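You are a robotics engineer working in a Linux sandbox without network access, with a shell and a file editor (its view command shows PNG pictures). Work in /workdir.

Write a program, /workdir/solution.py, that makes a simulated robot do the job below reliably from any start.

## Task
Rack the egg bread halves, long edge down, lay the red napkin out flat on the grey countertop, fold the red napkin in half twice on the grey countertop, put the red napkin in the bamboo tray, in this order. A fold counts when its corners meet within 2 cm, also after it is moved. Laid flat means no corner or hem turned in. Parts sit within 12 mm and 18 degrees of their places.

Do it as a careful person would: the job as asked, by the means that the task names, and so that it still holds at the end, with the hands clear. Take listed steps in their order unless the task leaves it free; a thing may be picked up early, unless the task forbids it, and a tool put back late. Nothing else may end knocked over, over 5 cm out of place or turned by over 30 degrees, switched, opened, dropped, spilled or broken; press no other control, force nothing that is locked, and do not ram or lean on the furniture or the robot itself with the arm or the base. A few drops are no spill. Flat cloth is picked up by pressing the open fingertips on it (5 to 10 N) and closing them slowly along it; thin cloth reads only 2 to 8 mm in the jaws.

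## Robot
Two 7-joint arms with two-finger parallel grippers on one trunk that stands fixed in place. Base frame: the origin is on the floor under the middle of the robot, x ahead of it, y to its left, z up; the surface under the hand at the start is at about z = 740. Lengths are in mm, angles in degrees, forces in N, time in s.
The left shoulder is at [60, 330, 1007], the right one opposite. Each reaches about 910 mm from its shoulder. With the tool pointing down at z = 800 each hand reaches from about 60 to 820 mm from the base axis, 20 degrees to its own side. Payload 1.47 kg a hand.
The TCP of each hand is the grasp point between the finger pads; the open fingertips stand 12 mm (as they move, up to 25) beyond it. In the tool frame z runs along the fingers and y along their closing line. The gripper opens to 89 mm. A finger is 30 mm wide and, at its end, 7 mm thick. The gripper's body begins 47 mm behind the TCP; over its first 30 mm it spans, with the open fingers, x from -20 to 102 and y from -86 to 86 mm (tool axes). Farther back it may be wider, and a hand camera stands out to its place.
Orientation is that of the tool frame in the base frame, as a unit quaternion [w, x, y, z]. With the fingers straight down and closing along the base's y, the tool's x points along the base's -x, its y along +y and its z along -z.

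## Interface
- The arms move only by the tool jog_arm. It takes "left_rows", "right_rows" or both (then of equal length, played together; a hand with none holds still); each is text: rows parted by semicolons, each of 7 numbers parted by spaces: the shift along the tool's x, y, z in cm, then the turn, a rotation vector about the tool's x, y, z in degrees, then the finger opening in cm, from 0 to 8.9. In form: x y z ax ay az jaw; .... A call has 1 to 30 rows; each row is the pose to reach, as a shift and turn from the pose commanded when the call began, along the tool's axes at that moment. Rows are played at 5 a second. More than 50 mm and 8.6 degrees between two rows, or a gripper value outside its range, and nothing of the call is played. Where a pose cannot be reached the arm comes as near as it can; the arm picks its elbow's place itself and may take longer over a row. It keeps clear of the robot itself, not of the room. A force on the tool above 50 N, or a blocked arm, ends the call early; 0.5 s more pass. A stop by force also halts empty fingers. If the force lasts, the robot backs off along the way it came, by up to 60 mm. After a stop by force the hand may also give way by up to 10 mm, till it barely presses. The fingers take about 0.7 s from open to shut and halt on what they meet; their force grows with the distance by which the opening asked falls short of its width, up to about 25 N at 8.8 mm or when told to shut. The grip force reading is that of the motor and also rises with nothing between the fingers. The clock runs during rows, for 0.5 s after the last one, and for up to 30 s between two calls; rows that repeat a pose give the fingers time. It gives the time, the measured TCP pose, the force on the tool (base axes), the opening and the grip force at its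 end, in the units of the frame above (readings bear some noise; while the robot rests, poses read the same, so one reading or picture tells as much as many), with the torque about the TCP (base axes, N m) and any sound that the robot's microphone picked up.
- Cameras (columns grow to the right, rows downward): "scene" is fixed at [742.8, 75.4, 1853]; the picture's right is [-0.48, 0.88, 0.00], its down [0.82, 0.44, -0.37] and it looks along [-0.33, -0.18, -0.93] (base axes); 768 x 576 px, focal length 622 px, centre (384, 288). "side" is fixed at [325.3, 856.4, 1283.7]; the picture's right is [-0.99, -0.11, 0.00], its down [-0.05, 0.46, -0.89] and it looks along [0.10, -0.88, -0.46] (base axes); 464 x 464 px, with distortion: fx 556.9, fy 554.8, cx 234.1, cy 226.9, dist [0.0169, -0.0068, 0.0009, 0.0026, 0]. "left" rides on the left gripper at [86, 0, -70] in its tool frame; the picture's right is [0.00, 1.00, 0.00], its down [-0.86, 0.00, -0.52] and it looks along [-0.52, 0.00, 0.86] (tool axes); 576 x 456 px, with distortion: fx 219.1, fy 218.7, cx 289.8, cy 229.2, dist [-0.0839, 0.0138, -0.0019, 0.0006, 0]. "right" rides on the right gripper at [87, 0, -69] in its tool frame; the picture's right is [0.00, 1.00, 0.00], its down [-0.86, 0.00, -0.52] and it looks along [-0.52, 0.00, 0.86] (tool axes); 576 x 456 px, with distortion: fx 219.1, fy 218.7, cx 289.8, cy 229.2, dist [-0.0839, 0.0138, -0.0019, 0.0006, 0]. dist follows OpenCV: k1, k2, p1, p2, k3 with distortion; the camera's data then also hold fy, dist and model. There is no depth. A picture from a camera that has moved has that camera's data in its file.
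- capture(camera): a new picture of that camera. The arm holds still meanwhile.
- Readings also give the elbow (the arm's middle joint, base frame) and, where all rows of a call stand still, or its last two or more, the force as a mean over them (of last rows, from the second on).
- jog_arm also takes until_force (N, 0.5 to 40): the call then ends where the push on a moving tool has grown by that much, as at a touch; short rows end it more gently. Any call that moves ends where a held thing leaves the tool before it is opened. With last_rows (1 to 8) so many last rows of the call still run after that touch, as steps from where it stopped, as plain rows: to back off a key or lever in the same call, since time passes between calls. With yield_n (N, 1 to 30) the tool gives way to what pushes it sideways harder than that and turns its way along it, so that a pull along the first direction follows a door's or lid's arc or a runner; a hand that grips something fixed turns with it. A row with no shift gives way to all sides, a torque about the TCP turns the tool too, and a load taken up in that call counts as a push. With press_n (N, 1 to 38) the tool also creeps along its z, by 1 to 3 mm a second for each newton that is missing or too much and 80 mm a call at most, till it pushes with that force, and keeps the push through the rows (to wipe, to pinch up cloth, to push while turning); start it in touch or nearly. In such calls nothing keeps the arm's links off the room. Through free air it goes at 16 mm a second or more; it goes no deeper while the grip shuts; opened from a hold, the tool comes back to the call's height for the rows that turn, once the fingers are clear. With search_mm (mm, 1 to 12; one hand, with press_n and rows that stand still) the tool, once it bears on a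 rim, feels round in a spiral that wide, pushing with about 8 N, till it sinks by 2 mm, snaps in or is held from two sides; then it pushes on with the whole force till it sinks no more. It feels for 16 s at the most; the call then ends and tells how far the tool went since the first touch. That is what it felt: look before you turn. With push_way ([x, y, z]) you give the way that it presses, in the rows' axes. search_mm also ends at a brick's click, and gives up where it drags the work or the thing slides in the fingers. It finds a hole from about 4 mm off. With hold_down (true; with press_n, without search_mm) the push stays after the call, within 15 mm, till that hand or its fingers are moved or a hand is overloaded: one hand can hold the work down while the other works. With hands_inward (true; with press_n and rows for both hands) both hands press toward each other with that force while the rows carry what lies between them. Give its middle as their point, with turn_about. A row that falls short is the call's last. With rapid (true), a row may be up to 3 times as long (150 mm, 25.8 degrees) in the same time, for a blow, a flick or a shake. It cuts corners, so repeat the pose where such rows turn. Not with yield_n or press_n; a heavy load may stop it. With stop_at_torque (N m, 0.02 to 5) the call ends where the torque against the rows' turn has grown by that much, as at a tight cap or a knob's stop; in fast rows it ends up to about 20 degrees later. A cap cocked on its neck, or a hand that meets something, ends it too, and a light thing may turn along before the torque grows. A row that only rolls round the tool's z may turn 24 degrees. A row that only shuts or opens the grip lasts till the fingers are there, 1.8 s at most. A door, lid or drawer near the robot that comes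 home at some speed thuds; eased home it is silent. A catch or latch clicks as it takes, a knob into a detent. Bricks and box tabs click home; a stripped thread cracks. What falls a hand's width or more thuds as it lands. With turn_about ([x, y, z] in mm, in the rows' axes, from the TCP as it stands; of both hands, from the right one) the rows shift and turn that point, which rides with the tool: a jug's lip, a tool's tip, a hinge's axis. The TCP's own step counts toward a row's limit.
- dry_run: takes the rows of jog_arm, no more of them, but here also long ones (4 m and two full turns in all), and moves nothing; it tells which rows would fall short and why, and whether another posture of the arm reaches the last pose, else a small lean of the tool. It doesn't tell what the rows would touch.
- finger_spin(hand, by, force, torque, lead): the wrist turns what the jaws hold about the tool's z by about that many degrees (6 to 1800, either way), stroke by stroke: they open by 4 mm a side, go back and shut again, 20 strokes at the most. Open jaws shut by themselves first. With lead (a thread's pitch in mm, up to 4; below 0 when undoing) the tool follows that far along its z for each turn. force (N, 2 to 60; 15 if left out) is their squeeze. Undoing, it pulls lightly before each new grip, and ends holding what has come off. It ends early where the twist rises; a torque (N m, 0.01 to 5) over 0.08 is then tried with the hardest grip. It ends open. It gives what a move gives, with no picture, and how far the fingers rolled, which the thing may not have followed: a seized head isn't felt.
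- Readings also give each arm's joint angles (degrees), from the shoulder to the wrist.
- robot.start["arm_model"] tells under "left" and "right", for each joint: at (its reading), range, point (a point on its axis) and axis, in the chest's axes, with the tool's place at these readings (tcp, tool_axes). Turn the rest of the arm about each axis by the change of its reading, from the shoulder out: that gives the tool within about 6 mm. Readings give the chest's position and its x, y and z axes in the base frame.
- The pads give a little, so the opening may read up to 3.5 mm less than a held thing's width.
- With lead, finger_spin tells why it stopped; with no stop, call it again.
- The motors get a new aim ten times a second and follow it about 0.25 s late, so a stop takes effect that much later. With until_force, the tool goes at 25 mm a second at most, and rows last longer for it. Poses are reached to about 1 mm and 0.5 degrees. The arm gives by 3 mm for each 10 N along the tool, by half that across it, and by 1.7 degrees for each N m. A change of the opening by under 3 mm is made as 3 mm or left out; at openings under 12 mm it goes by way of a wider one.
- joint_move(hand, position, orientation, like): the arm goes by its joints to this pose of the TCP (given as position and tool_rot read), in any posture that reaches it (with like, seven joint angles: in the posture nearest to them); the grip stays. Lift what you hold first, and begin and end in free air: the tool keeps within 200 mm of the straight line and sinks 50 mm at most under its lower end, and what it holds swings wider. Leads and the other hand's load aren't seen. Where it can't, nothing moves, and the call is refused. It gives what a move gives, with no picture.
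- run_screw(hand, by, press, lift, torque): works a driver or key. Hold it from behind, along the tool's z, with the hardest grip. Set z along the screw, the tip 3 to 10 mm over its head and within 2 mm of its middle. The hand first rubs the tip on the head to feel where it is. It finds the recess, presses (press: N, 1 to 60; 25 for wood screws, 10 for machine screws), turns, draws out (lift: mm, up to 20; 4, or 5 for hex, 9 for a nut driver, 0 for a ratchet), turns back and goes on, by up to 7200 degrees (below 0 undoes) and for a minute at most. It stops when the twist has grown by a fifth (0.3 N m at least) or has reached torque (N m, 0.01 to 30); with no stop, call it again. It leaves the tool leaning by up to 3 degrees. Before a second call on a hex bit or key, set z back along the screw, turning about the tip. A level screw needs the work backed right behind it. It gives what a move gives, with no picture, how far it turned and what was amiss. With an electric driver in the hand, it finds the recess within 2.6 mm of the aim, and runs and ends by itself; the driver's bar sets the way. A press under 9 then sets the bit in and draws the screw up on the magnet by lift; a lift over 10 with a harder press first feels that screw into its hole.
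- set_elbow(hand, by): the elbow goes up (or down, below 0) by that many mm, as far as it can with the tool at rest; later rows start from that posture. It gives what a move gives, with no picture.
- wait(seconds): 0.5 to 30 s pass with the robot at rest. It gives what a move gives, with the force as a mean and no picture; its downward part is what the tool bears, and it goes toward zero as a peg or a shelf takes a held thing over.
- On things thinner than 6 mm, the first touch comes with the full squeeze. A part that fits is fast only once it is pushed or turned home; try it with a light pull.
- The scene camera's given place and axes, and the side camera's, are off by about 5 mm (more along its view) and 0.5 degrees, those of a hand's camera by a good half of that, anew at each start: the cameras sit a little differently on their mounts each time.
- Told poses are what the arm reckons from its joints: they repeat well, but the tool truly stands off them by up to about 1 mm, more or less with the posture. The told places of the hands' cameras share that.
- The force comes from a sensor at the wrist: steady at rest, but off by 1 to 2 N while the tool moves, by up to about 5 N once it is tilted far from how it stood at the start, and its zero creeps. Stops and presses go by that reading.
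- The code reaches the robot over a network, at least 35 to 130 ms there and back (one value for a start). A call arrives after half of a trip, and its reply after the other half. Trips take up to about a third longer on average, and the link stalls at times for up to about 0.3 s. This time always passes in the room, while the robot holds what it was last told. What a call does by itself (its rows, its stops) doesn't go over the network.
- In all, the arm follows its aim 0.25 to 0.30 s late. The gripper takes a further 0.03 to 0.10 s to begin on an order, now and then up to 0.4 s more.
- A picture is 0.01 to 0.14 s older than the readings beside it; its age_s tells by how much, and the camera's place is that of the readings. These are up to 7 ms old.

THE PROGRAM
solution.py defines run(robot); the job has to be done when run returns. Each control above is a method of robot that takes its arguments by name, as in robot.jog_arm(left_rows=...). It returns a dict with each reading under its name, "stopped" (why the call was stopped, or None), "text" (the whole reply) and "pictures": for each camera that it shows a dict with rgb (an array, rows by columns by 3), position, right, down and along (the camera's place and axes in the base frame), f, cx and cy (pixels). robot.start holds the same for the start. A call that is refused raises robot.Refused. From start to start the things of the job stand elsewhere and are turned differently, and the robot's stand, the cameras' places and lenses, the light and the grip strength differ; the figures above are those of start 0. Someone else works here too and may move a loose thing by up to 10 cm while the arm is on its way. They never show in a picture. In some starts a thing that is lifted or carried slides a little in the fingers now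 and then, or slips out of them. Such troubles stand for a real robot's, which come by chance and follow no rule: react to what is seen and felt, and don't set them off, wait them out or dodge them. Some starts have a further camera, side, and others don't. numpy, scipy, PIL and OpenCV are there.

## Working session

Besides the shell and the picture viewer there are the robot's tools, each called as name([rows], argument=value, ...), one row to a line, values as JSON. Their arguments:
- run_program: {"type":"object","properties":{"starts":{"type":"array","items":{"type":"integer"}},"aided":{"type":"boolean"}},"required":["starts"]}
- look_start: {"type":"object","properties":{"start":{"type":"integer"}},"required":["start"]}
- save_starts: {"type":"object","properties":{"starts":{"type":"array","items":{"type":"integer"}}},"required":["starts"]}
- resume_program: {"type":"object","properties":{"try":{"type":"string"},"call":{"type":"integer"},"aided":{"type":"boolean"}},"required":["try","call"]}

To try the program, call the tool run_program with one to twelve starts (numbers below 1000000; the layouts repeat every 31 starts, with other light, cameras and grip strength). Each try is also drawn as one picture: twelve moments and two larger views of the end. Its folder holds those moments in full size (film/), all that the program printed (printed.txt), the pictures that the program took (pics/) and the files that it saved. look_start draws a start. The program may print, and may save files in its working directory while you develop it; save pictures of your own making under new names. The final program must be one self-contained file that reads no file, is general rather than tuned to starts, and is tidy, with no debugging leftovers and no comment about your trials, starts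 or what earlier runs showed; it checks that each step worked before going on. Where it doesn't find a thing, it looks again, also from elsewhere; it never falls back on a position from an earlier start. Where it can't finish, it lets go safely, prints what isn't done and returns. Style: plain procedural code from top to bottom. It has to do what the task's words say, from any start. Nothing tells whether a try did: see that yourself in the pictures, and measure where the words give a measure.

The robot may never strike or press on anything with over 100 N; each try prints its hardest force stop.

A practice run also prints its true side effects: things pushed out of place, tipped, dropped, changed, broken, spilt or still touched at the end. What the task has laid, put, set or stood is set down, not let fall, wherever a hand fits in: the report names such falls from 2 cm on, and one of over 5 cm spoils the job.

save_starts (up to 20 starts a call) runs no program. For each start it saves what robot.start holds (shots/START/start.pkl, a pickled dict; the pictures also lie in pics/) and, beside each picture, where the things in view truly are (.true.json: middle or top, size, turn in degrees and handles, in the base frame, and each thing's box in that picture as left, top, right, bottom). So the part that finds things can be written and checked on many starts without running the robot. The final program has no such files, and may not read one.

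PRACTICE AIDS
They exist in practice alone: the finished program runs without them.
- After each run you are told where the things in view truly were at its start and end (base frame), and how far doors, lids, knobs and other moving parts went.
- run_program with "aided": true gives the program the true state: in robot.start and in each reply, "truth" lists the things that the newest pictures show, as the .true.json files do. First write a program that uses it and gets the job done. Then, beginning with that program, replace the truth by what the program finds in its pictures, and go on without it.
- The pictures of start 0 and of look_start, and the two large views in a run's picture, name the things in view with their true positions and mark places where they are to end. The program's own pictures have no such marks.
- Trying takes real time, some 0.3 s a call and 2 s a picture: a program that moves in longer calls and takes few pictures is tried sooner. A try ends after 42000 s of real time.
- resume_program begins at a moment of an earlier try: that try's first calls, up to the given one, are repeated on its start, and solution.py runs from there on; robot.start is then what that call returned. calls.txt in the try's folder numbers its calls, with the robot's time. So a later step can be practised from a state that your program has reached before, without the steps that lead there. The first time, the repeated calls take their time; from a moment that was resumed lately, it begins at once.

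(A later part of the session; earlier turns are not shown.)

run_program(starts=[130,131,151,134,137,139,140,143,147,149,150,154], aided=true)

```text
start 130: the program ran to its end; ended at 449 s after 262 calls; force stops 0; side effects: none; picture: runs/038_start130/film.png
truly, at the start (base frame, mm): toast rack middle [694.0, -312.0, 761.0], turned 120.0 degrees; egg bread half middle [295.0, -9.0, 748.0], turned 20.0 degrees; egg bread half middle [312.0, -163.0, 748.0], turned -110.0 degrees; egg bread half middle [406.0, -141.0, 748.0], turned 106.0 degrees; egg bread half middle [604.0, -139.0, 748.0], turned -81.0 degrees; red napkin middle [477.0, 77.0, 753.0], its own corners [[436.0, 42.0, 741.0], [382.0, 113.0, 741.0], [465.0, 225.0, 741.0], [607.0, -10.0, 741.0]], 38% lying open; grey countertop top [548.0, 253.0, 740.0], turned 90.0 degrees; napkin tray top [330.0, -362.0, 745.0], turned -88.0 degrees; bamboo tray middle [330.0, -362.0, 755.0], turned -88.0 degrees
truly, at the end (base frame, mm): toast rack middle [693.0, -313.0, 761.0], turned 120.0 degrees; egg bread half middle [703.0, -307.0, 771.0], turned -60.0 degrees; egg bread half middle [662.0, -332.0, 771.0], turned 119.0 degrees; egg bread half middle [681.0, -319.0, 771.0], turned -60.0 degrees; egg bread half middle [729.0, -295.0, 771.0], turned 120.0 degrees; red napkin middle [320.0, -213.0, 754.0], its own corners [[413.0, -156.0, 741.0], [412.0, -151.0, 742.0], [416.0, -156.0, 744.0], [413.0, -168.0, 741.0]], 24% lying open; grey countertop top [548.0, 253.0, 740.0], turned 90.0 degrees; napkin tray top [330.0, -362.0, 745.0], turned -88.0 degrees; bamboo tray middle [330.0, -362.0, 755.0], turned -88.0 degrees
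  in 2 short 9 tilt 0 0
  lost 0 45.2 38.4 stopped (right hand): the held thing lef
  lost 0 63.6 12.9 None
  in 3 short 31 tilt 0 0
  in 3 short 33 tilt 0 0
bread 0 234.3
flat 0.4 +2 0.99 [90, 88, 90, 90] (328, 745)
half 338 170 [0.89, 0.89] [3, 4]
  M [2.0, 2.7] E 3.1
  hang 2.7 3.1 [28. 24. 28. 33.]
quarter 8 (172, 171, ([-3.0, -7.0], 0.91)) -3 17 [[-1,2,1],[-3,7,1],[2,2,3],[1,-10,0]]
  edge 4.8
STOP 251 tow_to_tray stopped in row 25 (right hand): the arm was blocked (forearm on something outside); the commanded po
  TRAY NOT SEEN 0.0
STOP 253 lower_into_tray stopped in row 8 (right hand): the arm was blocked; the commanded pose is now the measured one
  SHORT of end [-24.27007161 152.15286883  36.59228906] stopped in row 8 (right hand): the arm was blocked; the commanded pose is now the measured one
STOP 255 lower_into_tray stopped in row 23 (right hand): the arm was blocked (forearm on something outside); the commanded po
TRAY empty
Not done: fold it twice; put it in the tray
elbow (102, 'tow_to_tray')

start 131: the program ran to its end; ended at 458 s after 274 calls; force stops 1, the hardest at 50 N; side effects: napkin is still touched; picture: runs/038_start131/film.png
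truly, at the start (base frame, mm): toast rack middle [823.0, -427.0, 761.0], turned 41.0 degrees; egg bread half middle [359.0, -239.0, 748.0], turned -83.0 degrees; egg bread half middle [472.0, -265.0, 748.0], turned -86.0 degrees; egg bread half middle [754.0, -177.0, 748.0], turned 57.0 degrees; egg bread half middle [576.0, -264.0, 748.0], turned -101.0 degrees; red napkin middle [531.0, -44.0, 757.0], its own corners [[488.0, -86.0, 741.0], [437.0, 0.0, 755.0], [553.0, 21.0, 741.0], [614.0, -151.0, 741.0]], 33% lying open; grey countertop top [648.0, 153.0, 740.0], turned 90.0 degrees; napkin tray top [458.0, -453.0, 745.0], turned -90.0 degrees; bamboo tray middle [458.0, -453.0, 755.0], turned -90.0 degrees
truly, at the end (base frame, mm): toast rack middle [821.0, -425.0, 761.0], turned 40.0 degrees; egg bread half middle [795.0, -395.0, 771.0], turned -140.0 degrees; egg bread half middle [812.0, -417.0, 771.0], turned -140.0 degrees; egg bread half middle [846.0, -457.0, 771.0], turned 39.0 degrees; egg bread half middle [828.0, -439.0, 771.0], turned -140.0 degrees; red napkin middle [493.0, 1.0, 744.0], its own corners [[554.0, 72.0, 741.0], [566.0, 89.0, 741.0], [561.0, 89.0, 742.0], [571.0, 72.0, 749.0]], 27% lying open; grey countertop top [648.0, 153.0, 740.0], turned 90.0 degrees; napkin tray top [458.0, -453.0, 745.0], turned -90.0 degrees; bamboo tray middle [458.0, -453.0, 755.0], turned -90.0 degrees
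  in 2 short 16 tilt 22 1
  in 3 short 33 tilt 24 6
  in 3 short 5 tilt 24 5
bread 0 181.9
STOP 137 together stopped in row 7 (right hand): the force on the tool passed its limit at 50 N (the readings are from
  again [0.0]
flat 0.33 +1 0.57 +2 0.88 -2 0.97 [87, 85, 84, 79] (319, 746)
half 338 170 [0.88, 0.81] [2, 8]
  M [1.9, 2.5] E 2.8
  hang 2.5 2.8 [36. 22. 29. 44.]
quarter 33 (204, 173, ([-0.0, -1.0], 0.72)) -2 21 [[-9,-8,0],[3,9,0],[-2,8,1],[8,-8,8]]
  MOVED
quarter 22 (180, 170, ([1.0, -22.0], 0.86)) 2 21 [[-9,-8,0],[3,9,0],[-2,8,1],[8,-8,8]]
EXC TimeoutError('cap') [('take_edge', 1477), ('dwell', 232), ('play', 181), ('f', 1691)]

start 151: the program ran to its end; ended at 406 s after 223 calls; force stops 0; side effects: none; picture: runs/038_start151/film.png
truly, at the start (base frame, mm): toast rack middle [844.0, -498.0, 761.0], turned 134.0 degrees; egg bread half middle [445.0, -182.0, 748.0], turned 87.0 degrees; egg bread half middle [498.0, -299.0, 748.0], turned -81.0 degrees; egg bread half middle [596.0, -243.0, 748.0], turned 173.0 degrees; egg bread half middle [756.0, -283.0, 748.0], turned -44.0 degrees; red napkin middle [619.0, -68.0, 755.0], its own corners [[583.0, -95.0, 741.0], [569.0, -81.0, 758.0], [579.0, 60.0, 741.0], [735.0, -115.0, 741.0]], 31% lying open; grey countertop top [698.0, 103.0, 740.0], turned 90.0 degrees; napkin tray top [516.0, -516.0, 745.0], turned -89.0 degrees; bamboo tray middle [516.0, -516.0, 755.0], turned -89.0 degrees
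truly, at the end (base frame, mm): toast rack middle [843.0, -498.0, 761.0], turned 134.0 degrees; egg bread half middle [816.0, -523.0, 771.0], turned -46.0 degrees; egg bread half middle [834.0, -504.0, 771.0], turned -46.0 degrees; egg bread half middle [853.0, -487.0, 771.0], turned 134.0 degrees; egg bread half middle [873.0, -473.0, 771.0], turned -46.0 degrees; red napkin middle [513.0, -520.0, 748.0], its own corners [[588.0, -434.0, 747.0], [585.0, -432.0, 747.0], [591.0, -437.0, 749.0], [590.0, -445.0, 746.0]], 26% lying open; grey countertop top [698.0, 103.0, 740.0], turned 90.0 degrees; napkin tray top [516.0, -516.0, 745.0], turned -89.0 degrees; bamboo tray middle [516.0, -516.0, 755.0], turned -89.0 degrees
bread 0 190.7
flat 0.31 +2 0.97 [90, 86, 88, 88] (330, 743)
half 342 168 [0.78, 0.91] [8, 9]
  M [2.0, 2.8] E 2.8
  hang 2.8 2.8 [16. 15. 22. 28.]
quarter 12 (174, 172, ([-0.0, -12.0], 0.9)) -1 23 [[-1,5,0],[-4,9,0],[5,-1,2],[1,-13,0]]
  edge 4.5
  TRAY NOT SEEN 0.0
TRAY [-2. -8.] 2 0.97 8 (179, 170, ([-2.0, -5.0], 0.93)) true 14 [[75,79,2],[72,81,2],[78,76,4],[77,68,1]] [-3. -4.] 762.0
Done.

start 134: the program ran to its end; ended at 435 s after 242 calls; force stops 0; side effects: none; picture: runs/038_start134/film.png
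truly, at the start (base frame, mm): toast rack middle [804.0, -588.0, 761.0], turned 140.0 degrees; egg bread half middle [385.0, -418.0, 748.0], turned 98.0 degrees; egg bread half middle [464.0, -394.0, 748.0], turned -88.0 degrees; egg bread half middle [544.0, -447.0, 748.0], turned -75.0 degrees; egg bread half middle [775.0, -395.0, 748.0], turned 89.0 degrees; red napkin middle [585.0, -252.0, 754.0], its own corners [[555.0, -289.0, 741.0], [491.0, -232.0, 744.0], [554.0, -147.0, 741.0], [716.0, -320.0, 741.0]], 36% lying open; grey countertop top [648.0, -47.0, 740.0], turned 90.0 degrees; napkin tray top [450.0, -660.0, 745.0], turned -90.0 degrees; bamboo tray middle [450.0, -660.0, 755.0], turned -90.0 degrees
truly, at the end (base frame, mm): toast rack middle [804.0, -588.0, 761.0], turned 140.0 degrees; egg bread half middle [779.0, -619.0, 771.0], turned 141.0 degrees; egg bread half middle [797.0, -597.0, 771.0], turned -39.0 degrees; egg bread half middle [814.0, -578.0, 771.0], turned -40.0 degrees; egg bread half middle [832.0, -561.0, 771.0], turned 141.0 degrees; red napkin middle [452.0, -666.0, 748.0], its own corners [[528.0, -585.0, 747.0], [527.0, -581.0, 747.0], [531.0, -587.0, 748.0], [531.0, -590.0, 746.0]], 26% lying open; grey countertop top [648.0, -47.0, 740.0], turned 90.0 degrees; napkin tray top [450.0, -660.0, 745.0], turned -90.0 degrees; bamboo tray middle [450.0, -660.0, 755.0], turned -90.0 degrees
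bread 0 204.2
flat 0.36 +1 0.97 [89, 88, 87, 87] (327, 742)
half 338 168 [0.85, 0.9] [3, 5]
  M [2.0, 2.0, 3.2] E 3.2
  hang 2.5 3.2 [25. 22. 33. 31.]
quarter 12 (175, 171, ([-0.0, -12.0], 0.92)) 2 20 [[0,2,0],[-3,10,0],[2,0,2],[0,-10,0]]
  edge 4.0
TRAY [ 3. -7.] 0 0.96 6 (177, 170, ([0.0, -6.0], 0.93)) true 10 [[78,72,2],[76,76,2],[80,70,3],[80,67,1]] [ 2. -6.] 761.0
Done.

start 137: the program ran to its end; ended at 442 s after 245 calls; force stops 0; side effects: none; picture: runs/038_start137/film.png
truly, at the start (base frame, mm): toast rack middle [694.0, -342.0, 761.0], turned 89.0 degrees; egg bread half middle [282.0, -254.0, 748.0], turned -91.0 degrees; egg bread half middle [378.0, -211.0, 748.0], turned -96.0 degrees; egg bread half middle [453.0, -248.0, 748.0], turned -93.0 degrees; egg bread half middle [648.0, -216.0, 748.0], turned 75.0 degrees; red napkin middle [507.0, -27.0, 755.0], its own corners [[476.0, -79.0, 741.0], [409.0, -45.0, 754.0], [504.0, 61.0, 741.0], [645.0, -81.0, 742.0]], 36% lying open; grey countertop top [548.0, 153.0, 740.0], turned 90.0 degrees; napkin tray top [366.0, -444.0, 745.0], turned -92.0 degrees; bamboo tray middle [366.0, -444.0, 755.0], turned -92.0 degrees
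truly, at the end (base frame, mm): toast rack middle [693.0, -342.0, 761.0], turned 89.0 degrees; egg bread half middle [656.0, -344.0, 771.0], turned 89.0 degrees; egg bread half middle [683.0, -342.0, 771.0], turned 89.0 degrees; egg bread half middle [708.0, -346.0, 771.0], turned 89.0 degrees; egg bread half middle [733.0, -345.0, 771.0], turned -90.0 degrees; red napkin middle [364.0, -450.0, 748.0], its own corners [[445.0, -373.0, 747.0], [448.0, -371.0, 748.0], [445.0, -373.0, 749.0], [444.0, -374.0, 746.0]], 25% lying open; grey countertop top [548.0, 153.0, 740.0], turned 90.0 degrees; napkin tray top [366.0, -444.0, 745.0], turned -92.0 degrees; bamboo tray middle [366.0, -444.0, 755.0], turned -92.0 degrees
bread 0 189.2
flat 0.36 +1 0.88 -2 0.99 [85, 86, 87, 86] (329, 741)
half 338 168 [0.83, 0.89] [1, 4]
  M [2.0, 4.0] E 2.6
  hang 4.0 2.6 [26. 26. 31. 34.]
quarter 11 (172, 172, ([1.0, -11.0], 0.91)) 0 14 [[-2,2,0],[1,6,1],[1,-1,3],[0,-8,0]]
  edge 3.6
TRAY [-2. -8.] 0 0.98 3 (174, 170, ([0.0, -3.0], 0.93)) true 5 [[77,73,2],[80,75,3],[77,73,4],[76,72,1]] [-2. -6.] 761.0
Done.
elbow (97, 'rack_breads')

start 139: the program ran to its end; ended at 416 s after 240 calls; force stops 0; side effects: none; picture: runs/038_start139/film.png
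truly, at the start (base frame, mm): toast rack middle [563.0, -347.0, 761.0], turned 134.0 degrees; egg bread half middle [286.0, -11.0, 748.0], turned -124.0 degrees; egg bread half middle [347.0, -178.0, 748.0], turned -108.0 degrees; egg bread half middle [449.0, -172.0, 748.0], turned -98.0 degrees; egg bread half middle [575.0, -142.0, 748.0], turned 153.0 degrees; red napkin middle [455.0, 63.0, 756.0], its own corners [[423.0, 23.0, 740.0], [369.0, 86.0, 741.0], [438.0, 157.0, 741.0], [567.0, -31.0, 743.0]], 35% lying open; grey countertop top [548.0, 253.0, 740.0], turned 90.0 degrees; napkin tray top [350.0, -360.0, 745.0], turned -90.0 degrees; bamboo tray middle [350.0, -360.0, 755.0], turned -90.0 degrees
truly, at the end (base frame, mm): toast rack middle [563.0, -347.0, 761.0], turned 134.0 degrees; egg bread half middle [553.0, -356.0, 771.0], turned 135.0 degrees; egg bread half middle [534.0, -376.0, 771.0], turned -46.0 degrees; egg bread half middle [574.0, -337.0, 771.0], turned 134.0 degrees; egg bread half middle [592.0, -319.0, 771.0], turned 134.0 degrees; red napkin middle [338.0, -366.0, 748.0], its own corners [[415.0, -286.0, 746.0], [407.0, -278.0, 747.0], [409.0, -277.0, 748.0], [410.0, -283.0, 751.0]], 26% lying open; grey countertop top [548.0, 253.0, 740.0], turned 90.0 degrees; napkin tray top [350.0, -360.0, 745.0], turned -90.0 degrees; bamboo tray middle [350.0, -360.0, 755.0], turned -90.0 degrees
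  in 3 short 32 tilt 0 0
bread 0 181.3
flat 0.35 +1 0.57 +2 0.99 [92, 88, 86, 89] (326, 744)
half 340 171 [0.9, 0.81] [6, 6]
  M [4.7] E 3.6
  hang 4.7 3.6 [30. 22. 21. 28.]
quarter 8 (173, 173, ([-4.0, -7.0], 0.92)) -3 17 [[7,-9,0],[-4,4,1],[-1,5,2],[-1,-1,5]]
  edge 2.5
STOP 227 tow_to_tray stopped in row 28 (right hand): the arm was blocked (forearm on something outside); the commanded po
  TRAY NOT SEEN 0.0
STOP 231 lower_into_tray stopped in row 10 (right hand): the arm was blocked (forearm on something outside); the commanded po
TRAY [-13.  -8.] 3 0.95 7 (178, 168, ([-4.0, -3.0], 0.93)) true 11 [[66,71,1],[58,79,2],[60,80,3],[61,74,6]] [-12.  -6.] 765.0
Not done: put it in the tray
elbow (107, 'view_tray')

start 140: the program ran to its end; ended at 433 s after 254 calls; force stops 0; side effects: napkin is still touched; picture: runs/038_start140/film.png
truly, at the start (base frame, mm): toast rack middle [684.0, -419.0, 761.0], turned -52.0 degrees; egg bread half middle [257.0, -259.0, 748.0], turned -157.0 degrees; egg bread half middle [353.0, -220.0, 748.0], turned -92.0 degrees; egg bread half middle [436.0, -233.0, 748.0], turned -83.0 degrees; egg bread half middle [647.0, -223.0, 748.0], turned 65.0 degrees; red napkin middle [443.0, 1.0, 761.0], its own corners [[414.0, -40.0, 741.0], [382.0, 42.0, 789.0], [391.0, 67.0, 751.0], [532.0, -49.0, 741.0]], 24% lying open; grey countertop top [548.0, 153.0, 740.0], turned 90.0 degrees; napkin tray top [340.0, -452.0, 745.0], turned -84.0 degrees; bamboo tray middle [340.0, -452.0, 755.0], turned -84.0 degrees
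truly, at the end (base frame, mm): toast rack middle [684.0, -419.0, 761.0], turned -52.0 degrees; egg bread half middle [655.0, -445.0, 771.0], turned 128.0 degrees; egg bread half middle [673.0, -427.0, 771.0], turned 128.0 degrees; egg bread half middle [695.0, -412.0, 771.0], turned 128.0 degrees; egg bread half middle [712.0, -391.0, 771.0], turned -52.0 degrees; red napkin middle [472.0, 4.0, 747.0], its own corners [[529.0, 53.0, 741.0], [547.0, 107.0, 741.0], [551.0, 70.0, 741.0], [556.0, 49.0, 743.0]], 25% lying open; grey countertop top [548.0, 153.0, 740.0], turned 90.0 degrees; napkin tray top [340.0, -452.0, 745.0], turned -84.0 degrees; bamboo tray middle [340.0, -452.0, 755.0], turned -84.0 degrees
bread 0 177.2
flat 0.24 +1 0.88 +2 0.98 [86, 88, 86, 79] (323, 745)
half 338 172 [0.89, 0.85] [6, 9]
  M [2.1, 2.3, 2.3, 3.6] E 2.9
  hang 3.6 2.9 [25. 10. 44. 57.]
quarter 18 (189, 174, ([-3.0, -12.0], 0.77)) -6 56 [[-18,-18,0],[0,35,0],[6,-1,0],[12,-17,0]]
EXC TimeoutError('cap') [('move_to_tray', 1614), ('take_edge', 1478), ('play', 181), ('f', 1691)]

start 143: the program ran to its end; ended at 479 s after 270 calls; force stops 0; side effects: napkin is still touched; picture: runs/038_start143/film.png
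truly, at the start (base frame, mm): toast rack middle [599.0, -431.0, 761.0], turned -153.0 degrees; egg bread half middle [251.0, -266.0, 748.0], turned 107.0 degrees; egg bread half middle [349.0, -204.0, 748.0], turned -108.0 degrees; egg bread half middle [433.0, -234.0, 748.0], turned -92.0 degrees; egg bread half middle [557.0, -280.0, 748.0], turned -107.0 degrees; red napkin middle [489.0, -30.0, 753.0], its own corners [[460.0, -64.0, 741.0], [394.0, -49.0, 766.0], [416.0, 84.0, 741.0], [589.0, -28.0, 741.0]], 34% lying open; grey countertop top [548.0, 153.0, 740.0], turned 90.0 degrees; napkin tray top [353.0, -460.0, 745.0], turned -88.0 degrees; bamboo tray middle [353.0, -460.0, 755.0], turned -88.0 degrees
truly, at the end (base frame, mm): toast rack middle [599.0, -431.0, 761.0], turned -153.0 degrees; egg bread half middle [581.0, -395.0, 771.0], turned 27.0 degrees; egg bread half middle [594.0, -420.0, 771.0], turned -153.0 degrees; egg bread half middle [606.0, -444.0, 771.0], turned -153.0 degrees; egg bread half middle [617.0, -467.0, 771.0], turned -153.0 degrees; red napkin middle [440.0, 82.0, 789.0], its own corners [[517.0, 162.0, 741.0], [518.0, 159.0, 742.0], [521.0, 16.0, 743.0], [520.0, 15.0, 741.0]], 25% lying open; grey countertop top [548.0, 153.0, 740.0], turned 90.0 degrees; napkin tray top [353.0, -460.0, 745.0], turned -88.0 degrees
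  pick 0 45.2
bread 0 180.8
flat 0.34 +1 0.78 -2 0.8 W 0.82 W 0.79 W 0.82 +2 0.98 [90, 74, 89, 85] (322, 741)
half 337 168 [0.86, 0.9] [3, 4]
  M [2.0, 2.8] E 2.8
EXC TimeoutError('cap') [('together', 1043), ('move', 223), ('play', 181), ('f', 1691)]

start 147: the program ran to its end; ended at 412 s after 239 calls; force stops 0; side effects: none; picture: runs/038_start147/film.png
truly, at the start (base frame, mm): toast rack middle [661.0, -321.0, 761.0], turned 133.0 degrees; egg bread half middle [320.0, -57.0, 748.0], turned 119.0 degrees; egg bread half middle [827.0, -33.0, 748.0], turned -53.0 degrees; egg bread half middle [484.0, -130.0, 748.0], turned -107.0 degrees; egg bread half middle [705.0, -37.0, 748.0], turned -172.0 degrees; red napkin middle [534.0, 72.0, 761.0], its own corners [[485.0, 69.0, 740.0], [449.0, 135.0, 741.0], [553.0, 143.0, 742.0], [559.0, -54.0, 741.0]], 27% lying open; grey countertop top [598.0, 253.0, 740.0], turned 90.0 degrees; napkin tray top [424.0, -347.0, 745.0], turned -95.0 degrees; bamboo tray middle [424.0, -347.0, 755.0], turned -95.0 degrees
truly, at the end (base frame, mm): toast rack middle [661.0, -321.0, 761.0], turned 133.0 degrees; egg bread half middle [631.0, -347.0, 771.0], turned -47.0 degrees; egg bread half middle [690.0, -293.0, 771.0], turned -47.0 degrees; egg bread half middle [651.0, -327.0, 771.0], turned 133.0 degrees; egg bread half middle [671.0, -312.0, 771.0], turned 134.0 degrees; red napkin middle [423.0, -352.0, 748.0], its own corners [[510.0, -278.0, 747.0], [507.0, -276.0, 747.0], [507.0, -279.0, 748.0], [506.0, -284.0, 746.0]], 26% lying open; grey countertop top [598.0, 253.0, 740.0], turned 90.0 degrees; napkin tray top [424.0, -347.0, 745.0], turned -95.0 degrees; bamboo tray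 middle [424.0, -347.0, 755.0], turned -95.0 degrees
bread 0 191.3
flat 0.27 +1 0.95 -2 0.98 [90, 75, 89, 88] (322, 751)
half 342 169 [0.82, 0.87] [2, 17]
  M [3.2] E 3.2
  hang 3.2 2.8 [31. 28. 36. 49.]
quarter 9 (174, 171, ([-4.0, -8.0], 0.92)) -5 19 [[2,2,0],[-2,8,0],[0,2,3],[0,-12,0]]
  edge 3.6
TRAY [-3. -7.] 0 0.97 6 (177, 168, ([-1.0, -4.0], 0.93)) true 8 [[79,73,2],[76,74,2],[77,71,3],[76,66,1]] [-1. -5.] 760.0
Done.
elbow (106, 'lower_into_tray')

start 149: the program ran to its end; ended at 469 s after 267 calls; force stops 0; side effects: none; picture: runs/038_start149/film.png
truly, at the start (base frame, mm): toast rack middle [585.0, -844.0, 761.0], turned 97.0 degrees; egg bread half middle [272.0, -542.0, 748.0], turned -81.0 degrees; egg bread half middle [351.0, -627.0, 748.0], turned -88.0 degrees; egg bread half middle [762.0, -501.0, 748.0], turned -46.0 degrees; egg bread half middle [536.0, -639.0, 748.0], turned 30.0 degrees; red napkin middle [470.0, -405.0, 757.0], its own corners [[414.0, -424.0, 741.0], [382.0, -362.0, 757.0], [480.0, -279.0, 741.0], [555.0, -511.0, 741.0]], 34% lying open; grey countertop top [548.0, -247.0, 740.0], turned 90.0 degrees; napkin tray top [328.0, -866.0, 745.0], turned -91.0 degrees; bamboo tray middle [328.0, -866.0, 755.0], turned -91.0 degrees
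truly, at the end (base frame, mm): toast rack middle [585.0, -844.0, 761.0], turned 97.0 degrees; egg bread half middle [548.0, -843.0, 771.0], turned -83.0 degrees; egg bread half middle [573.0, -845.0, 771.0], turned -83.0 degrees; egg bread half middle [624.0, -840.0, 771.0], turned -83.0 degrees; egg bread half middle [597.0, -840.0, 771.0], turned -82.0 degrees; red napkin middle [490.0, 34.0, 743.0], its own corners [[569.0, 114.0, 741.0], [568.0, 117.0, 741.0], [590.0, 91.0, 743.0], [576.0, 99.0, 741.0]], 28% lying open; grey countertop top [548.0, -247.0, 740.0], turned 90.0 degrees; napkin tray top [328.0, -866.0, 745.0], turned -91.0 degrees
  in 2 short 6 tilt 10 0
  in 3 short 6 tilt 16 0
bread 0 191.3
  one hand right [ 480. -314.]
  again [0.0]
  again [0.7]
flat 0.34 0.74 +2 0.98 [89, 88, 86, 91] (329, 743)
half 342 171 [0.88, 0.87] [3, 5]
  M [2.0, 4.1] E 2.7
  hang 4.1 2.4 [10.  7. 22. 21.]
quarter 16 (182, 178, ([-0.0, -16.0], 0.91)) -1 23 [[-6,5,0],[-7,9,0],[11,-6,1],[2,-9,0]]
  edge 0.0
quarter 22 (190, 185, ([-4.0, -22.0], 0.86)) -6 35 [[-7,8,0],[-8,12,0],[14,-14,2],[0,-6,0]]
  edge 0.0
EXC TimeoutError('cap') [('view_napkin', 958), ('move', 223), ('play', 181), ('f', 1691)]

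start 150: the program ran to its end; ended at 462 s after 251 calls; force stops 0; side effects: napkin is still touched; picture: runs/038_start150/film.png
truly, at the start (base frame, mm): toast rack middle [719.0, -312.0, 761.0], turned -152.0 degrees; egg bread half middle [371.0, -98.0, 748.0], turned -152.0 degrees; egg bread half middle [471.0, -135.0, 748.0], turned -92.0 degrees; egg bread half middle [550.0, -115.0, 748.0], turned -100.0 degrees; egg bread half middle [792.0, -101.0, 748.0], turned -144.0 degrees; red napkin middle [541.0, 57.0, 757.0], its own corners [[499.0, 20.0, 741.0], [431.0, 85.0, 755.0], [507.0, 139.0, 743.0], [652.0, -12.0, 741.0]], 30% lying open; grey countertop top [648.0, 253.0, 740.0], turned 90.0 degrees; napkin tray top [494.0, -348.0, 745.0], turned -90.0 degrees; bamboo tray middle [494.0, -348.0, 755.0], turned -90.0 degrees
truly, at the end (base frame, mm): toast rack middle [719.0, -312.0, 761.0], turned -152.0 degrees; egg bread half middle [700.0, -280.0, 771.0], turned -153.0 degrees; egg bread half middle [710.0, -299.0, 771.0], turned -152.0 degrees; egg bread half middle [725.0, -324.0, 771.0], turned -153.0 degrees; egg bread half middle [736.0, -347.0, 771.0], turned -152.0 degrees; red napkin middle [516.0, 186.0, 848.0], its own corners [[588.0, 191.0, 758.0], [590.0, 204.0, 769.0], [584.0, 165.0, 769.0], [581.0, 166.0, 758.0]], 8% lying open; grey countertop top [648.0, 253.0, 740.0], turned 90.0 degrees; napkin tray top [494.0, -348.0, 745.0], turned -90.0 degrees
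  pick 5 44.9
  in 2 short 33 tilt 0 0
bread 0 194.6
flat 0.3 -2 0.52 +2 0.84 +2 0.99 -2 0.99 [88, 86, 90, 89] (332, 743)
half 341 172 [0.88, 0.89] [2, 5]
  M [2.9] E 2.9
EXC TimeoutError('cap') [('together', 1043), ('move', 223), ('play', 181), ('f', 1691)]
elbow (96, 'rack_breads')

start 154: the program ran to its end; ended at 514 s after 276 calls; force stops 0; side effects: none; picture: runs/038_start154/film.png
truly, at the start (base frame, mm): toast rack middle [656.0, -513.0, 761.0], turned -163.0 degrees; egg bread half middle [542.0, -268.0, 748.0], turned 69.0 degrees; egg bread half middle [379.0, -277.0, 748.0], turned -163.0 degrees; egg bread half middle [762.0, -348.0, 748.0], turned -113.0 degrees; egg bread half middle [771.0, -153.0, 748.0], turned -53.0 degrees; red napkin middle [567.0, 18.0, 755.0], its own corners [[544.0, -32.0, 741.0], [471.0, 5.0, 743.0], [544.0, 157.0, 741.0], [692.0, -24.0, 741.0]], 37% lying open; grey countertop top [648.0, 153.0, 740.0], turned 90.0 degrees; napkin tray top [438.0, -467.0, 745.0], turned -90.0 degrees; bamboo tray middle [438.0, -467.0, 755.0], turned -90.0 degrees
truly, at the end (base frame, mm): toast rack middle [656.0, -512.0, 761.0], turned -162.0 degrees; egg bread half middle [650.0, -500.0, 771.0], turned 18.0 degrees; egg bread half middle [644.0, -476.0, 771.0], turned -162.0 degrees; egg bread half middle [662.0, -526.0, 771.0], turned -162.0 degrees; egg bread half middle [672.0, -549.0, 771.0], turned -162.0 degrees; red napkin middle [481.0, 12.0, 743.0], its own corners [[568.0, 78.0, 741.0], [562.0, 91.0, 742.0], [563.0, 91.0, 744.0], [561.0, 90.0, 745.0]], 26% lying open; grey countertop top [648.0, 153.0, 740.0], turned 90.0 degrees; napkin tray top [438.0, -467.0, 745.0], turned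 -90.0 degrees; bamboo tray middle [438.0, -467.0, 755.0], turned -90.0 degrees
  no pick
  in 3 short 52 tilt -14 1
  in 3 short 53 tilt -14 1
bread 0 242.1
flat 0.37 +1 0.89 -2 0.94 W 0.91 +2 0.98 [83, 83, 87, 90] (331, 742)
half 338 170 [0.82, 0.85] [3, 4]
  M [4.4] E 3.2
  hang 4.4 3.2 [26. 23. 23. 24.]
quarter 6 (171, 171, ([-4.0, -4.0], 0.94)) -2 14 [[4,-10,0],[-2,4,1],[0,4,3],[-2,2,4]]
EXC TimeoutError('cap') [('move_to_tray', 1614), ('take_edge', 1471), ('repose', 245), ('f', 1691)]
```

```bash
cd /workdir; for s in 130 151 134 137 139 147; do echo -n "$s "; grep -h -E "^hang|^  tray" runs/038_start$s/log.txt | tr '\n' ' '; echo; done; for s in 130 139 147 137; do grep -E "take_edge joi|tow_to|lower_into|view_tray" runs/038_start$s/log.txt | cut -c1-175; echo; done
```

```text
130   tray [ 316. -362.] 0 0.0   tray [ 331. -366.] 2 0.76 
151   tray [ 514. -530.] 0 0.0   tray [ 515. -515.] 2 0.78 hang ([[74, 204, -4], [70, 206, -3], [80, 197, -2], [77, 185, -4]], 3.9) 
134   tray [ 453. -664.] -1 0.71   tray [ 450. -657.] 0 0.8 hang ([[66, 206, -4], [63, 210, -4], [69, 203, -2], [66, 197, -4]], 4.0) 
137   tray [ 367. -448.] -3 0.8   tray [ 365. -443.] -2 0.91 hang ([[65, 202, -3], [67, 205, -2], [68, 199, -1], [67, 192, -4]], 3.6) 
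139   tray [ 343. -360.] 0 0.0   tray [ 349. -357.] 0 0.69 hang ([[86, 201, -4], [81, 216, -3], [83, 215, -2], [80, 208, 1]], 2.5) 
147   tray [ 426. -350.] 84 0.75   tray [ 425. -344.] 85 0.81 hang ([[70, 203, -4], [66, 207, -4], [67, 202, -2], [68, 189, -4]], 3.6) 
242 2458s t=402.2 take_edge joi hand=right |r [474,-81,899] y-3 l0,0 F[0.1,-0.4,0.2] j88.1/0.1 q7=34
250 2767s t=None tow_to_tray cap camera=scene nap [[564,77,742],[562,82,742],[567,77,744],[566,66,741]] 0.25
251 2862s t=428.3 tow_to_tray jog  |r [283,-200,819] y-40 l0,1 F[0.2,-0.7,-0.1] j4.4/6.3 q7=71 ELBOW 102 STOP stopped in row 25 (right hand): the arm was blocked (forearm on s
252 2865s t=None lower_into_tray cap camera=right nap [[430,-154,742],[432,-149,742],[433,-156,744],[425,-164,741]] 0.23
253 2910s t=431.4 lower_into_tray jog  |r [302,-272,816] y-21 l1,2 F[0.4,-0.4,-0.1] j4.4/5.7 q7=41 ELBOW 112 STOP stopped in row 8 (right hand): the arm was blocked; the comma
254 2926s t=432.7 lower_into_tray jog  |r [302,-272,816] y-21 l0,2 F[0.6,-0.1,0.1] j17.7/0.0 q7=41 ELBOW 112
255 2952s t=439.2 lower_into_tray jog  |r [323,-340,926] y1 l0,1 F[0.4,-0.2,-0.2] j17.7/0.1 q7=4 ELBOW 114 STOP stopped in row 23 (right hand): the arm was blocked (forearm on
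256 2955s t=440.6 view_tray jog  |r [323,-340,926] y1 l0,1 F[0.5,-0.2,-0.1] j88.4/0.0 q7=4 ELBOW 114
257 2961s t=443.3 view_tray joi hand=right |r [328,-338,930] y91 l-0,-0 F[0.3,-0.2,-0.1] j88.4/0.0 q7=-92
258 2962s t=None view_tray cap camera=right nap [[413,-156,741],[412,-151,742],[416,-156,744],[413,-168,741]] 0.24
## elbow (102, 'tow_to_tray')

218 2470s t=381.0 take_edge joi hand=right |r [477,-73,900] y-3 l0,-0 F[-0.2,-0.2,0.3] j87.8/0.0 q7=35
226 2591s t=None tow_to_tray cap camera=scene nap [[569,78,741],[559,89,742],[562,89,743],[561,82,746]] 0.24
227 2715s t=397.9 tow_to_tray jog  |r [302,-230,816] y-30 l0,0 F[-0.3,-0.3,0.3] j2.5/12.6 q7=55 ELBOW 109 STOP stopped in row 28 (right hand): the arm was blocked (forearm on 
228 2718s t=None lower_into_tray cap camera=right nap [[432,-158,741],[427,-143,742],[429,-144,743],[426,-151,746]] 0.23
229 2797s t=402.3 lower_into_tray jog  |r [346,-426,779] y0 l-0,13 F[-0.3,0.2,2.0] j2.5/12.8 q7=18 ELBOW 127
230 2813s t=403.5 lower_into_tray jog  |r [346,-426,779] y0 l-0,13 F[-0.4,0.1,1.2] j17.6/0.0 q7=18 ELBOW 127
231 2827s t=406.0 lower_into_tray jog  |r [346,-392,870] y1 l-0,8 F[-0.2,0.0,0.5] j17.6/0.1 q7=10 ELBOW 108 STOP stopped in row 10 (right hand): the arm was blocked (forearm o
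232 2830s t=407.4 view_tray jog  |r [346,-391,879] y1 l-0,8 F[-0.4,-0.2,0.7] j88.6/0.0 q7=9 ELBOW 107
233 2836s t=410.2 view_tray joi hand=right |r [348,-340,930] y90 l-0,-0 F[-0.6,-0.5,0.4] j88.6/0.0 q7=-92
234 2837s t=None view_tray cap camera=right nap [[415,-286,746],[407,-278,747],[409,-277,748],[410,-283,751]] 0.26
## elbow (107, 'view_tray')

220 2481s t=382.0 take_edge joi hand=right |r [477,-81,900] y-5 l0,0 F[-0.2,0.0,0.1] j87.6/0.1 q7=37
227 2573s t=None tow_to_tray cap camera=scene nap [[573,73,741],[569,78,741],[570,72,743],[570,60,741]] 0.25
228 2651s t=394.6 tow_to_tray jog  |r [426,-287,821] y-5 l0,-0 F[0.0,0.5,0.0] j3.6/24.1 q7=13
229 2653s t=None lower_into_tray cap camera=right nap [[517,-155,741],[513,-151,741],[514,-156,743],[514,-169,741]] 0.23
230 2719s t=398.0 lower_into_tray jog  |r [416,-415,779] y-6 l1,13 F[-0.4,0.4,0.3] j3.6/24.0 q7=20 ELBOW 134
231 2734s t=399.2 lower_into_tray jog  |r [417,-415,779] y-6 l1,13 F[0.2,0.0,0.3] j17.6/0.1 q7=19 ELBOW 134
232 2748s t=402.6 lower_into_tray jog  |r [426,-329,930] y-6 l-0,0 F[-0.3,0.1,0.1] j17.6/0.1 q7=13 ELBOW 106
233 2751s t=403.9 view_tray jog  |r [426,-329,930] y-6 l-0,0 F[-0.2,0.0,0.0] j87.6/0.1 q7=13 ELBOW 106
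234 2759s t=406.6 view_tray joi hand=right |r [426,-330,930] y84 l-0,-0 F[-0.2,0.0,0.0] j87.6/0.1 q7=-84
235 2760s t=None view_tray cap camera=right nap [[510,-278,747],[507,-276,747],[507,-279,748],[506,-284,746]] 0.26
## elbow (106, 'lower_into_tray')

225 2749s t=407.0 take_edge joi hand=right |r [482,-78,900] y0 l-0,0 F[0.3,-0.1,0.1] j88.4/0.1 q7=31
232 2833s t=None tow_to_tray cap camera=scene nap [[562,84,741],[565,88,742],[565,81,744],[564,74,741]] 0.24
233 2944s t=422.7 tow_to_tray jog  |r [349,-354,823] y-11 l-0,0 F[0.4,0.0,-0.1] j3.6/27.9 q7=17
234 2959s t=424.1 tow_to_tray jog  |r [363,-385,822] y-2 l-0,0 F[0.1,-0.1,0.1] j3.6/27.5 q7=4
235 2961s t=None lower_into_tray cap camera=right nap [[442,-249,742],[445,-246,743],[445,-252,744],[444,-259,741]] 0.22
236 3007s t=427.5 lower_into_tray jog  |r [362,-513,779] y-3 l1,13 F[0.6,0.0,0.1] j3.6/28.1 q7=3
237 3023s t=428.7 lower_into_tray jog  |r [361,-513,779] y-3 l1,13 F[0.4,-0.2,0.1] j17.5/0.0 q7=3
238 3040s t=432.1 lower_into_tray jog  |r [367,-427,930] y-3 l-0,0 F[0.1,-0.2,0.1] j17.5/0.1 q7=0
239 3043s t=433.3 view_tray jog  |r [367,-427,930] y-3 l-0,0 F[0.2,-0.3,0.1] j88.4/0.2 q7=0
240 3050s t=436.2 view_tray joi hand=right |r [367,-428,930] y87 l-0,0 F[0.3,-0.2,0.1] j88.4/0.1 q7=-104
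241 3051s t=None view_tray cap camera=right nap [[445,-373,747],[448,-371,748],[445,-373,749],[444,-374,746]] 0.25
```

```bash
cd /workdir; grep -B8 -A5 "^137 " runs/038_start131/log.txt | cut -c1-250; echo; grep -A9 -m1 "take_edge joi" runs/038_start149/log.txt | cut -c1-190; echo; grep -B12 -m2 "lost" runs/038_start130/log.txt | cut -c1-200
```

```text
130 768s t=202.7 close_along jog press_n=7 |l [641,-4,766] y35 l-0,0 F[-1.1,1.2,7.5] j1.9/24.6 q7=68 T[0.03,0.1,0.0] |r [629,-102,767] y-31 l-0,-0 F[-0.5,-1.8,8.0] j2.5/3.0 q7=55 T[0.01,0.04,-0.0]
131 791s t=204.3 close_along jog  |l [640,-4,767] y35 l-0,0 F[0.0,-0.3,3.1] j1.9/25.5 q7=68 |r [628,-101,766] y-31 l0,-0 F[0.2,0.0,2.6] j2.5/3.2 q7=55
132 811s t=205.7 squeeze jog  |r [627,-101,766] y-31 l0,-0 F[0.0,0.2,2.7] j1.9/25.2 q7=55
133 865s t=209.5 together jog  |l [410,127,1148] y1 l26,0 F[7.2,4.1,-2.0] j1.9/25.0 q7=30 |r [403,27,1152] y1 l23,-1 F[-8.5,-3.6,3.2] j1.9/24.8 q7=47
134 879s t=210.6 tauten jog until_force=2.5 |l [409,128,1149] y1 l25,0 F[1.7,0.4,-1.1] j1.9/24.7 q7=29 STOP stopped in row 3 (left hand): the force on the tool changed by as much as was asked (hand 
135 894s t=211.6 tauten jog  |l [408,128,1149] y0 l25,-0 F[2.9,0.5,-1.6] j1.9/24.2 q7=29 |r [401,28,1153] y2 l23,-1 F[-4.4,-0.6,3.1] j1.9/24.6 q7=47
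  gap 99 101 1.9 1.9
136 925s t=214.0 together jog  |l [262,128,1146] y1 l25,1 F[12.3,-1.4,-7.6] j1.9/24.9 q7=31 |r [254,27,1152] y1 l25,-1 F[-12.3,2.4,9.4] j1.9/25.0 q7=52
137 954s t=215.8 together jog  |l [261,125,1017] y1 l26,0 F[0.5,1.0,-0.3] j1.9/25.5 q7=27 |r [254,24,1022] y1 l24,-1 F[-1.9,-0.9,2.1] j1.9/24.8 q7=44 STOP stopped in row 7 (right hand): the force on the tool passed its limit at 50 N (the reading
138 1026s t=220.2 together jog  |l [693,126,769] y1 l0,0 F[8.6,0.3,-0.8] j1.9/25.2 q7=22 |r [685,29,768] y1 l-4,-3 F[-8.1,0.8,4.8] j1.9/24.4 q7=32
139 1039s t=221.2 smooth_off jog press_n=4 |l [693,125,768] y0 l-0,1 F[6.9,0.5,3.2] j1.9/24.7 q7=22 T[-0.27,-0.32,-0.37] |r [685,28,767] y1 l-4,-2 F[-6.7,1.2,3.2] j1.9/24.9 q7=32 T[-0.06,0.23,-0.32]
140 1063s t=223.6 smooth_off jog press_n=4 |l [692,142,766] y0 l-0,0 F[6.0,-3.9,3.8] j44.0/0.5 q7=21 T[0.17,-0.27,-0.44] |r [685,8,767] y1 l-3,-2 F[-5.5,3.6,2.4] j44.3/1.2 q7=31 T[-0.2,0.24,-0.39]
141 1073s t=225.0 smooth_off jog  |l [691,144,846] y1 l0,0 F[6.6,-1.9,-0.1] j44.0/0.6 q7=21 |r [684,7,847] y1 l-3,-2 F[-6.8,2.1,0.3] j44.3/0.8 q7=30
142 1077s t=226.3 view_napkin jog  |r [687,4,852] y0 l-3,-2 F[0.0,-0.1,0.2] j88.3/0.0 q7=31

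241 2797s t=425.3 take_edge joi hand=right |r [479,-72,900] y-1 l0,0 F[0.0,0.2,0.0] j88.4/0.0 q7=33
242 2799s t=426.5 take_edge jog  |r [479,-72,825] y-0 l-0,-0 F[0.2,0.3,0.2] j30.3/0.0 q7=32
243 2800s t=None take_edge cap camera=right nap [[553,99,741],[552,103,741],[570,88,742],[561,85,741]] 0.27
  covers 0.003925845147219193
244 2809s t=427.9 take_edge jog  |r [478,-72,772] y-1 l0,0 F[-0.1,0.3,0.1] j30.3/0.0 q7=32
245 2827s t=429.1 take_edge jog press_n=6 |r [480,-71,768] y-1 l-0,-0 F[-0.5,0.2,5.6] j30.3/0.2 q7=32 T[0.09,-0.05,-0.03]
246 2938s t=436.6 take_edge jog press_n=6 |r [481,-59,766] y-1 l-0,0 F[0.3,0.3,5.1] j0.0/22.5 q7=34 T[0.02,0.02,-0.02]
247 2956s t=438.3 take_edge jog  |r [479,-60,768] y-1 l0,0 F[0.1,0.3,0.3] j0.0/22.6 q7=34
##   edge 0.0
248 2970s t=439.7 take_edge jog  |r [479,-60,768] y-1 l0,0 F[0.0,0.1,0.6] j25.8/0.1 q7=34

85 518s t=None let_stand cap camera=right nap [[436,42,741],[382,113,741],[465,225,741],[607,-10,741]] 0.38
  seen -2 true 0 2 0 90
86 527s t=140.4 rack_breads jog  |l [430,183,981] y-0 l0,65 F[-1.1,2.0,-1.7] j38.4/0.2 q7=-41
87 536s t=144.0 pick_bread joi hand=right |r [601,-143,890] y101 l0,-0 F[0.0,-0.1,-0.1] j24.5/0.1 q7=-81
88 539s t=145.3 pick_bread jog  |r [602,-143,840] y101 l-0,0 F[0.4,-0.2,-0.3] j63.6/0.0 q7=-80
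89 541s t=None pick_bread cap camera=right nap [[436,42,741],[382,113,741],[465,225,741],[607,-10,741]] 0.38
90 545s t=146.6 pick_bread jog  |r [606,-141,788] y97 l0,0 F[-0.1,-0.4,-0.6] j63.6/0.0 q7=-76
91 550s t=148.5 pick_bread jog until_force=5 |r [605,-142,766] y97 l0,0 F[0.3,-0.3,-0.4] j63.6/0.1 q7=-76
92 554s t=149.7 grip jog  |r [606,-142,766] y97 l0,0 F[0.4,-0.2,-0.3] j49.6/14.0 q7=-76
93 560s t=151.2 pick_bread jog  |r [605,-142,884] y97 l0,0 F[0.1,-0.2,-1.2] j49.6/13.6 q7=-76
94 564s t=152.2 pass_to_left jog  |l [430,110,948] y-0 l-0,65 F[-1.0,2.1,-1.3] j38.4/0.1 q7=-44
95 576s t=154.2 pass_to_left joi hand=right |r [430,-47,893] y90 l0,-25 F[0.3,-0.4,-0.5] j45.2/0.0 q7=-87 STOP stopped (right hand): the held thing left the tool; the commanded pose is now the measure
##   lost 0 45.2 38.4 stopped (right hand): the held thing lef
--
99 588s t=158.4 pick_bread jog  |r [424,-21,840] y85 l-0,-0 F[0.2,-0.2,-0.2] j63.6/0.1 q7=-43
100 589s t=None pick_bread cap camera=right nap [[431,52,741],[386,127,741],[465,225,741],[607,-10,741]] 0.39
101 593s t=159.9 pick_bread jog  |r [410,-25,787] y89 l-0,0 F[0.0,-0.4,-0.5] j63.6/0.1 q7=-45
102 602s t=161.7 pick_bread jog until_force=5 |r [411,-26,765] y89 l-0,0 F[0.3,-0.6,0.0] j63.6/0.0 q7=-44
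103 624s t=163.7 grip jog  |r [411,-26,766] y89 l-0,0 F[0.4,-0.5,0.0] j50.0/13.4 q7=-44
104 634s t=165.2 pick_bread jog  |r [411,-26,885] y89 l-0,0 F[0.7,-0.3,-0.7] j50.0/14.1 q7=-47
105 638s t=166.2 pass_to_left jog  |l [430,112,948] y-0 l0,65 F[-1.0,2.1,-1.6] j38.4/0.1 q7=-44
106 644s t=167.8 pass_to_left joi hand=right |r [430,-48,893] y90 l-0,-25 F[0.3,-0.3,-0.6] j50.0/14.2 q7=-86
107 650s t=169.5 pass_to_left jog  |l [432,14,905] y-0 l-0,66 F[-5.1,11.0,8.3] j39.4/3.8 q7=-51
108 655s t=171.0 grip jog  |l [432,14,906] y-1 l-0,66 F[-6.0,11.6,10.0] j13.9/3.2 q7=-51
109 662s t=172.2 pass_to_left jog  |r [430,-47,893] y90 l-0,-25 F[0.6,-0.3,-0.2] j63.6/0.1 q7=-87
110 664s t=173.3 pass_to_left jog  |r [430,-71,943] y90 l-0,-25 F[0.4,-0.3,-0.6] j63.6/0.0 q7=-84
##   lost 0 63.6 12.9 None
```

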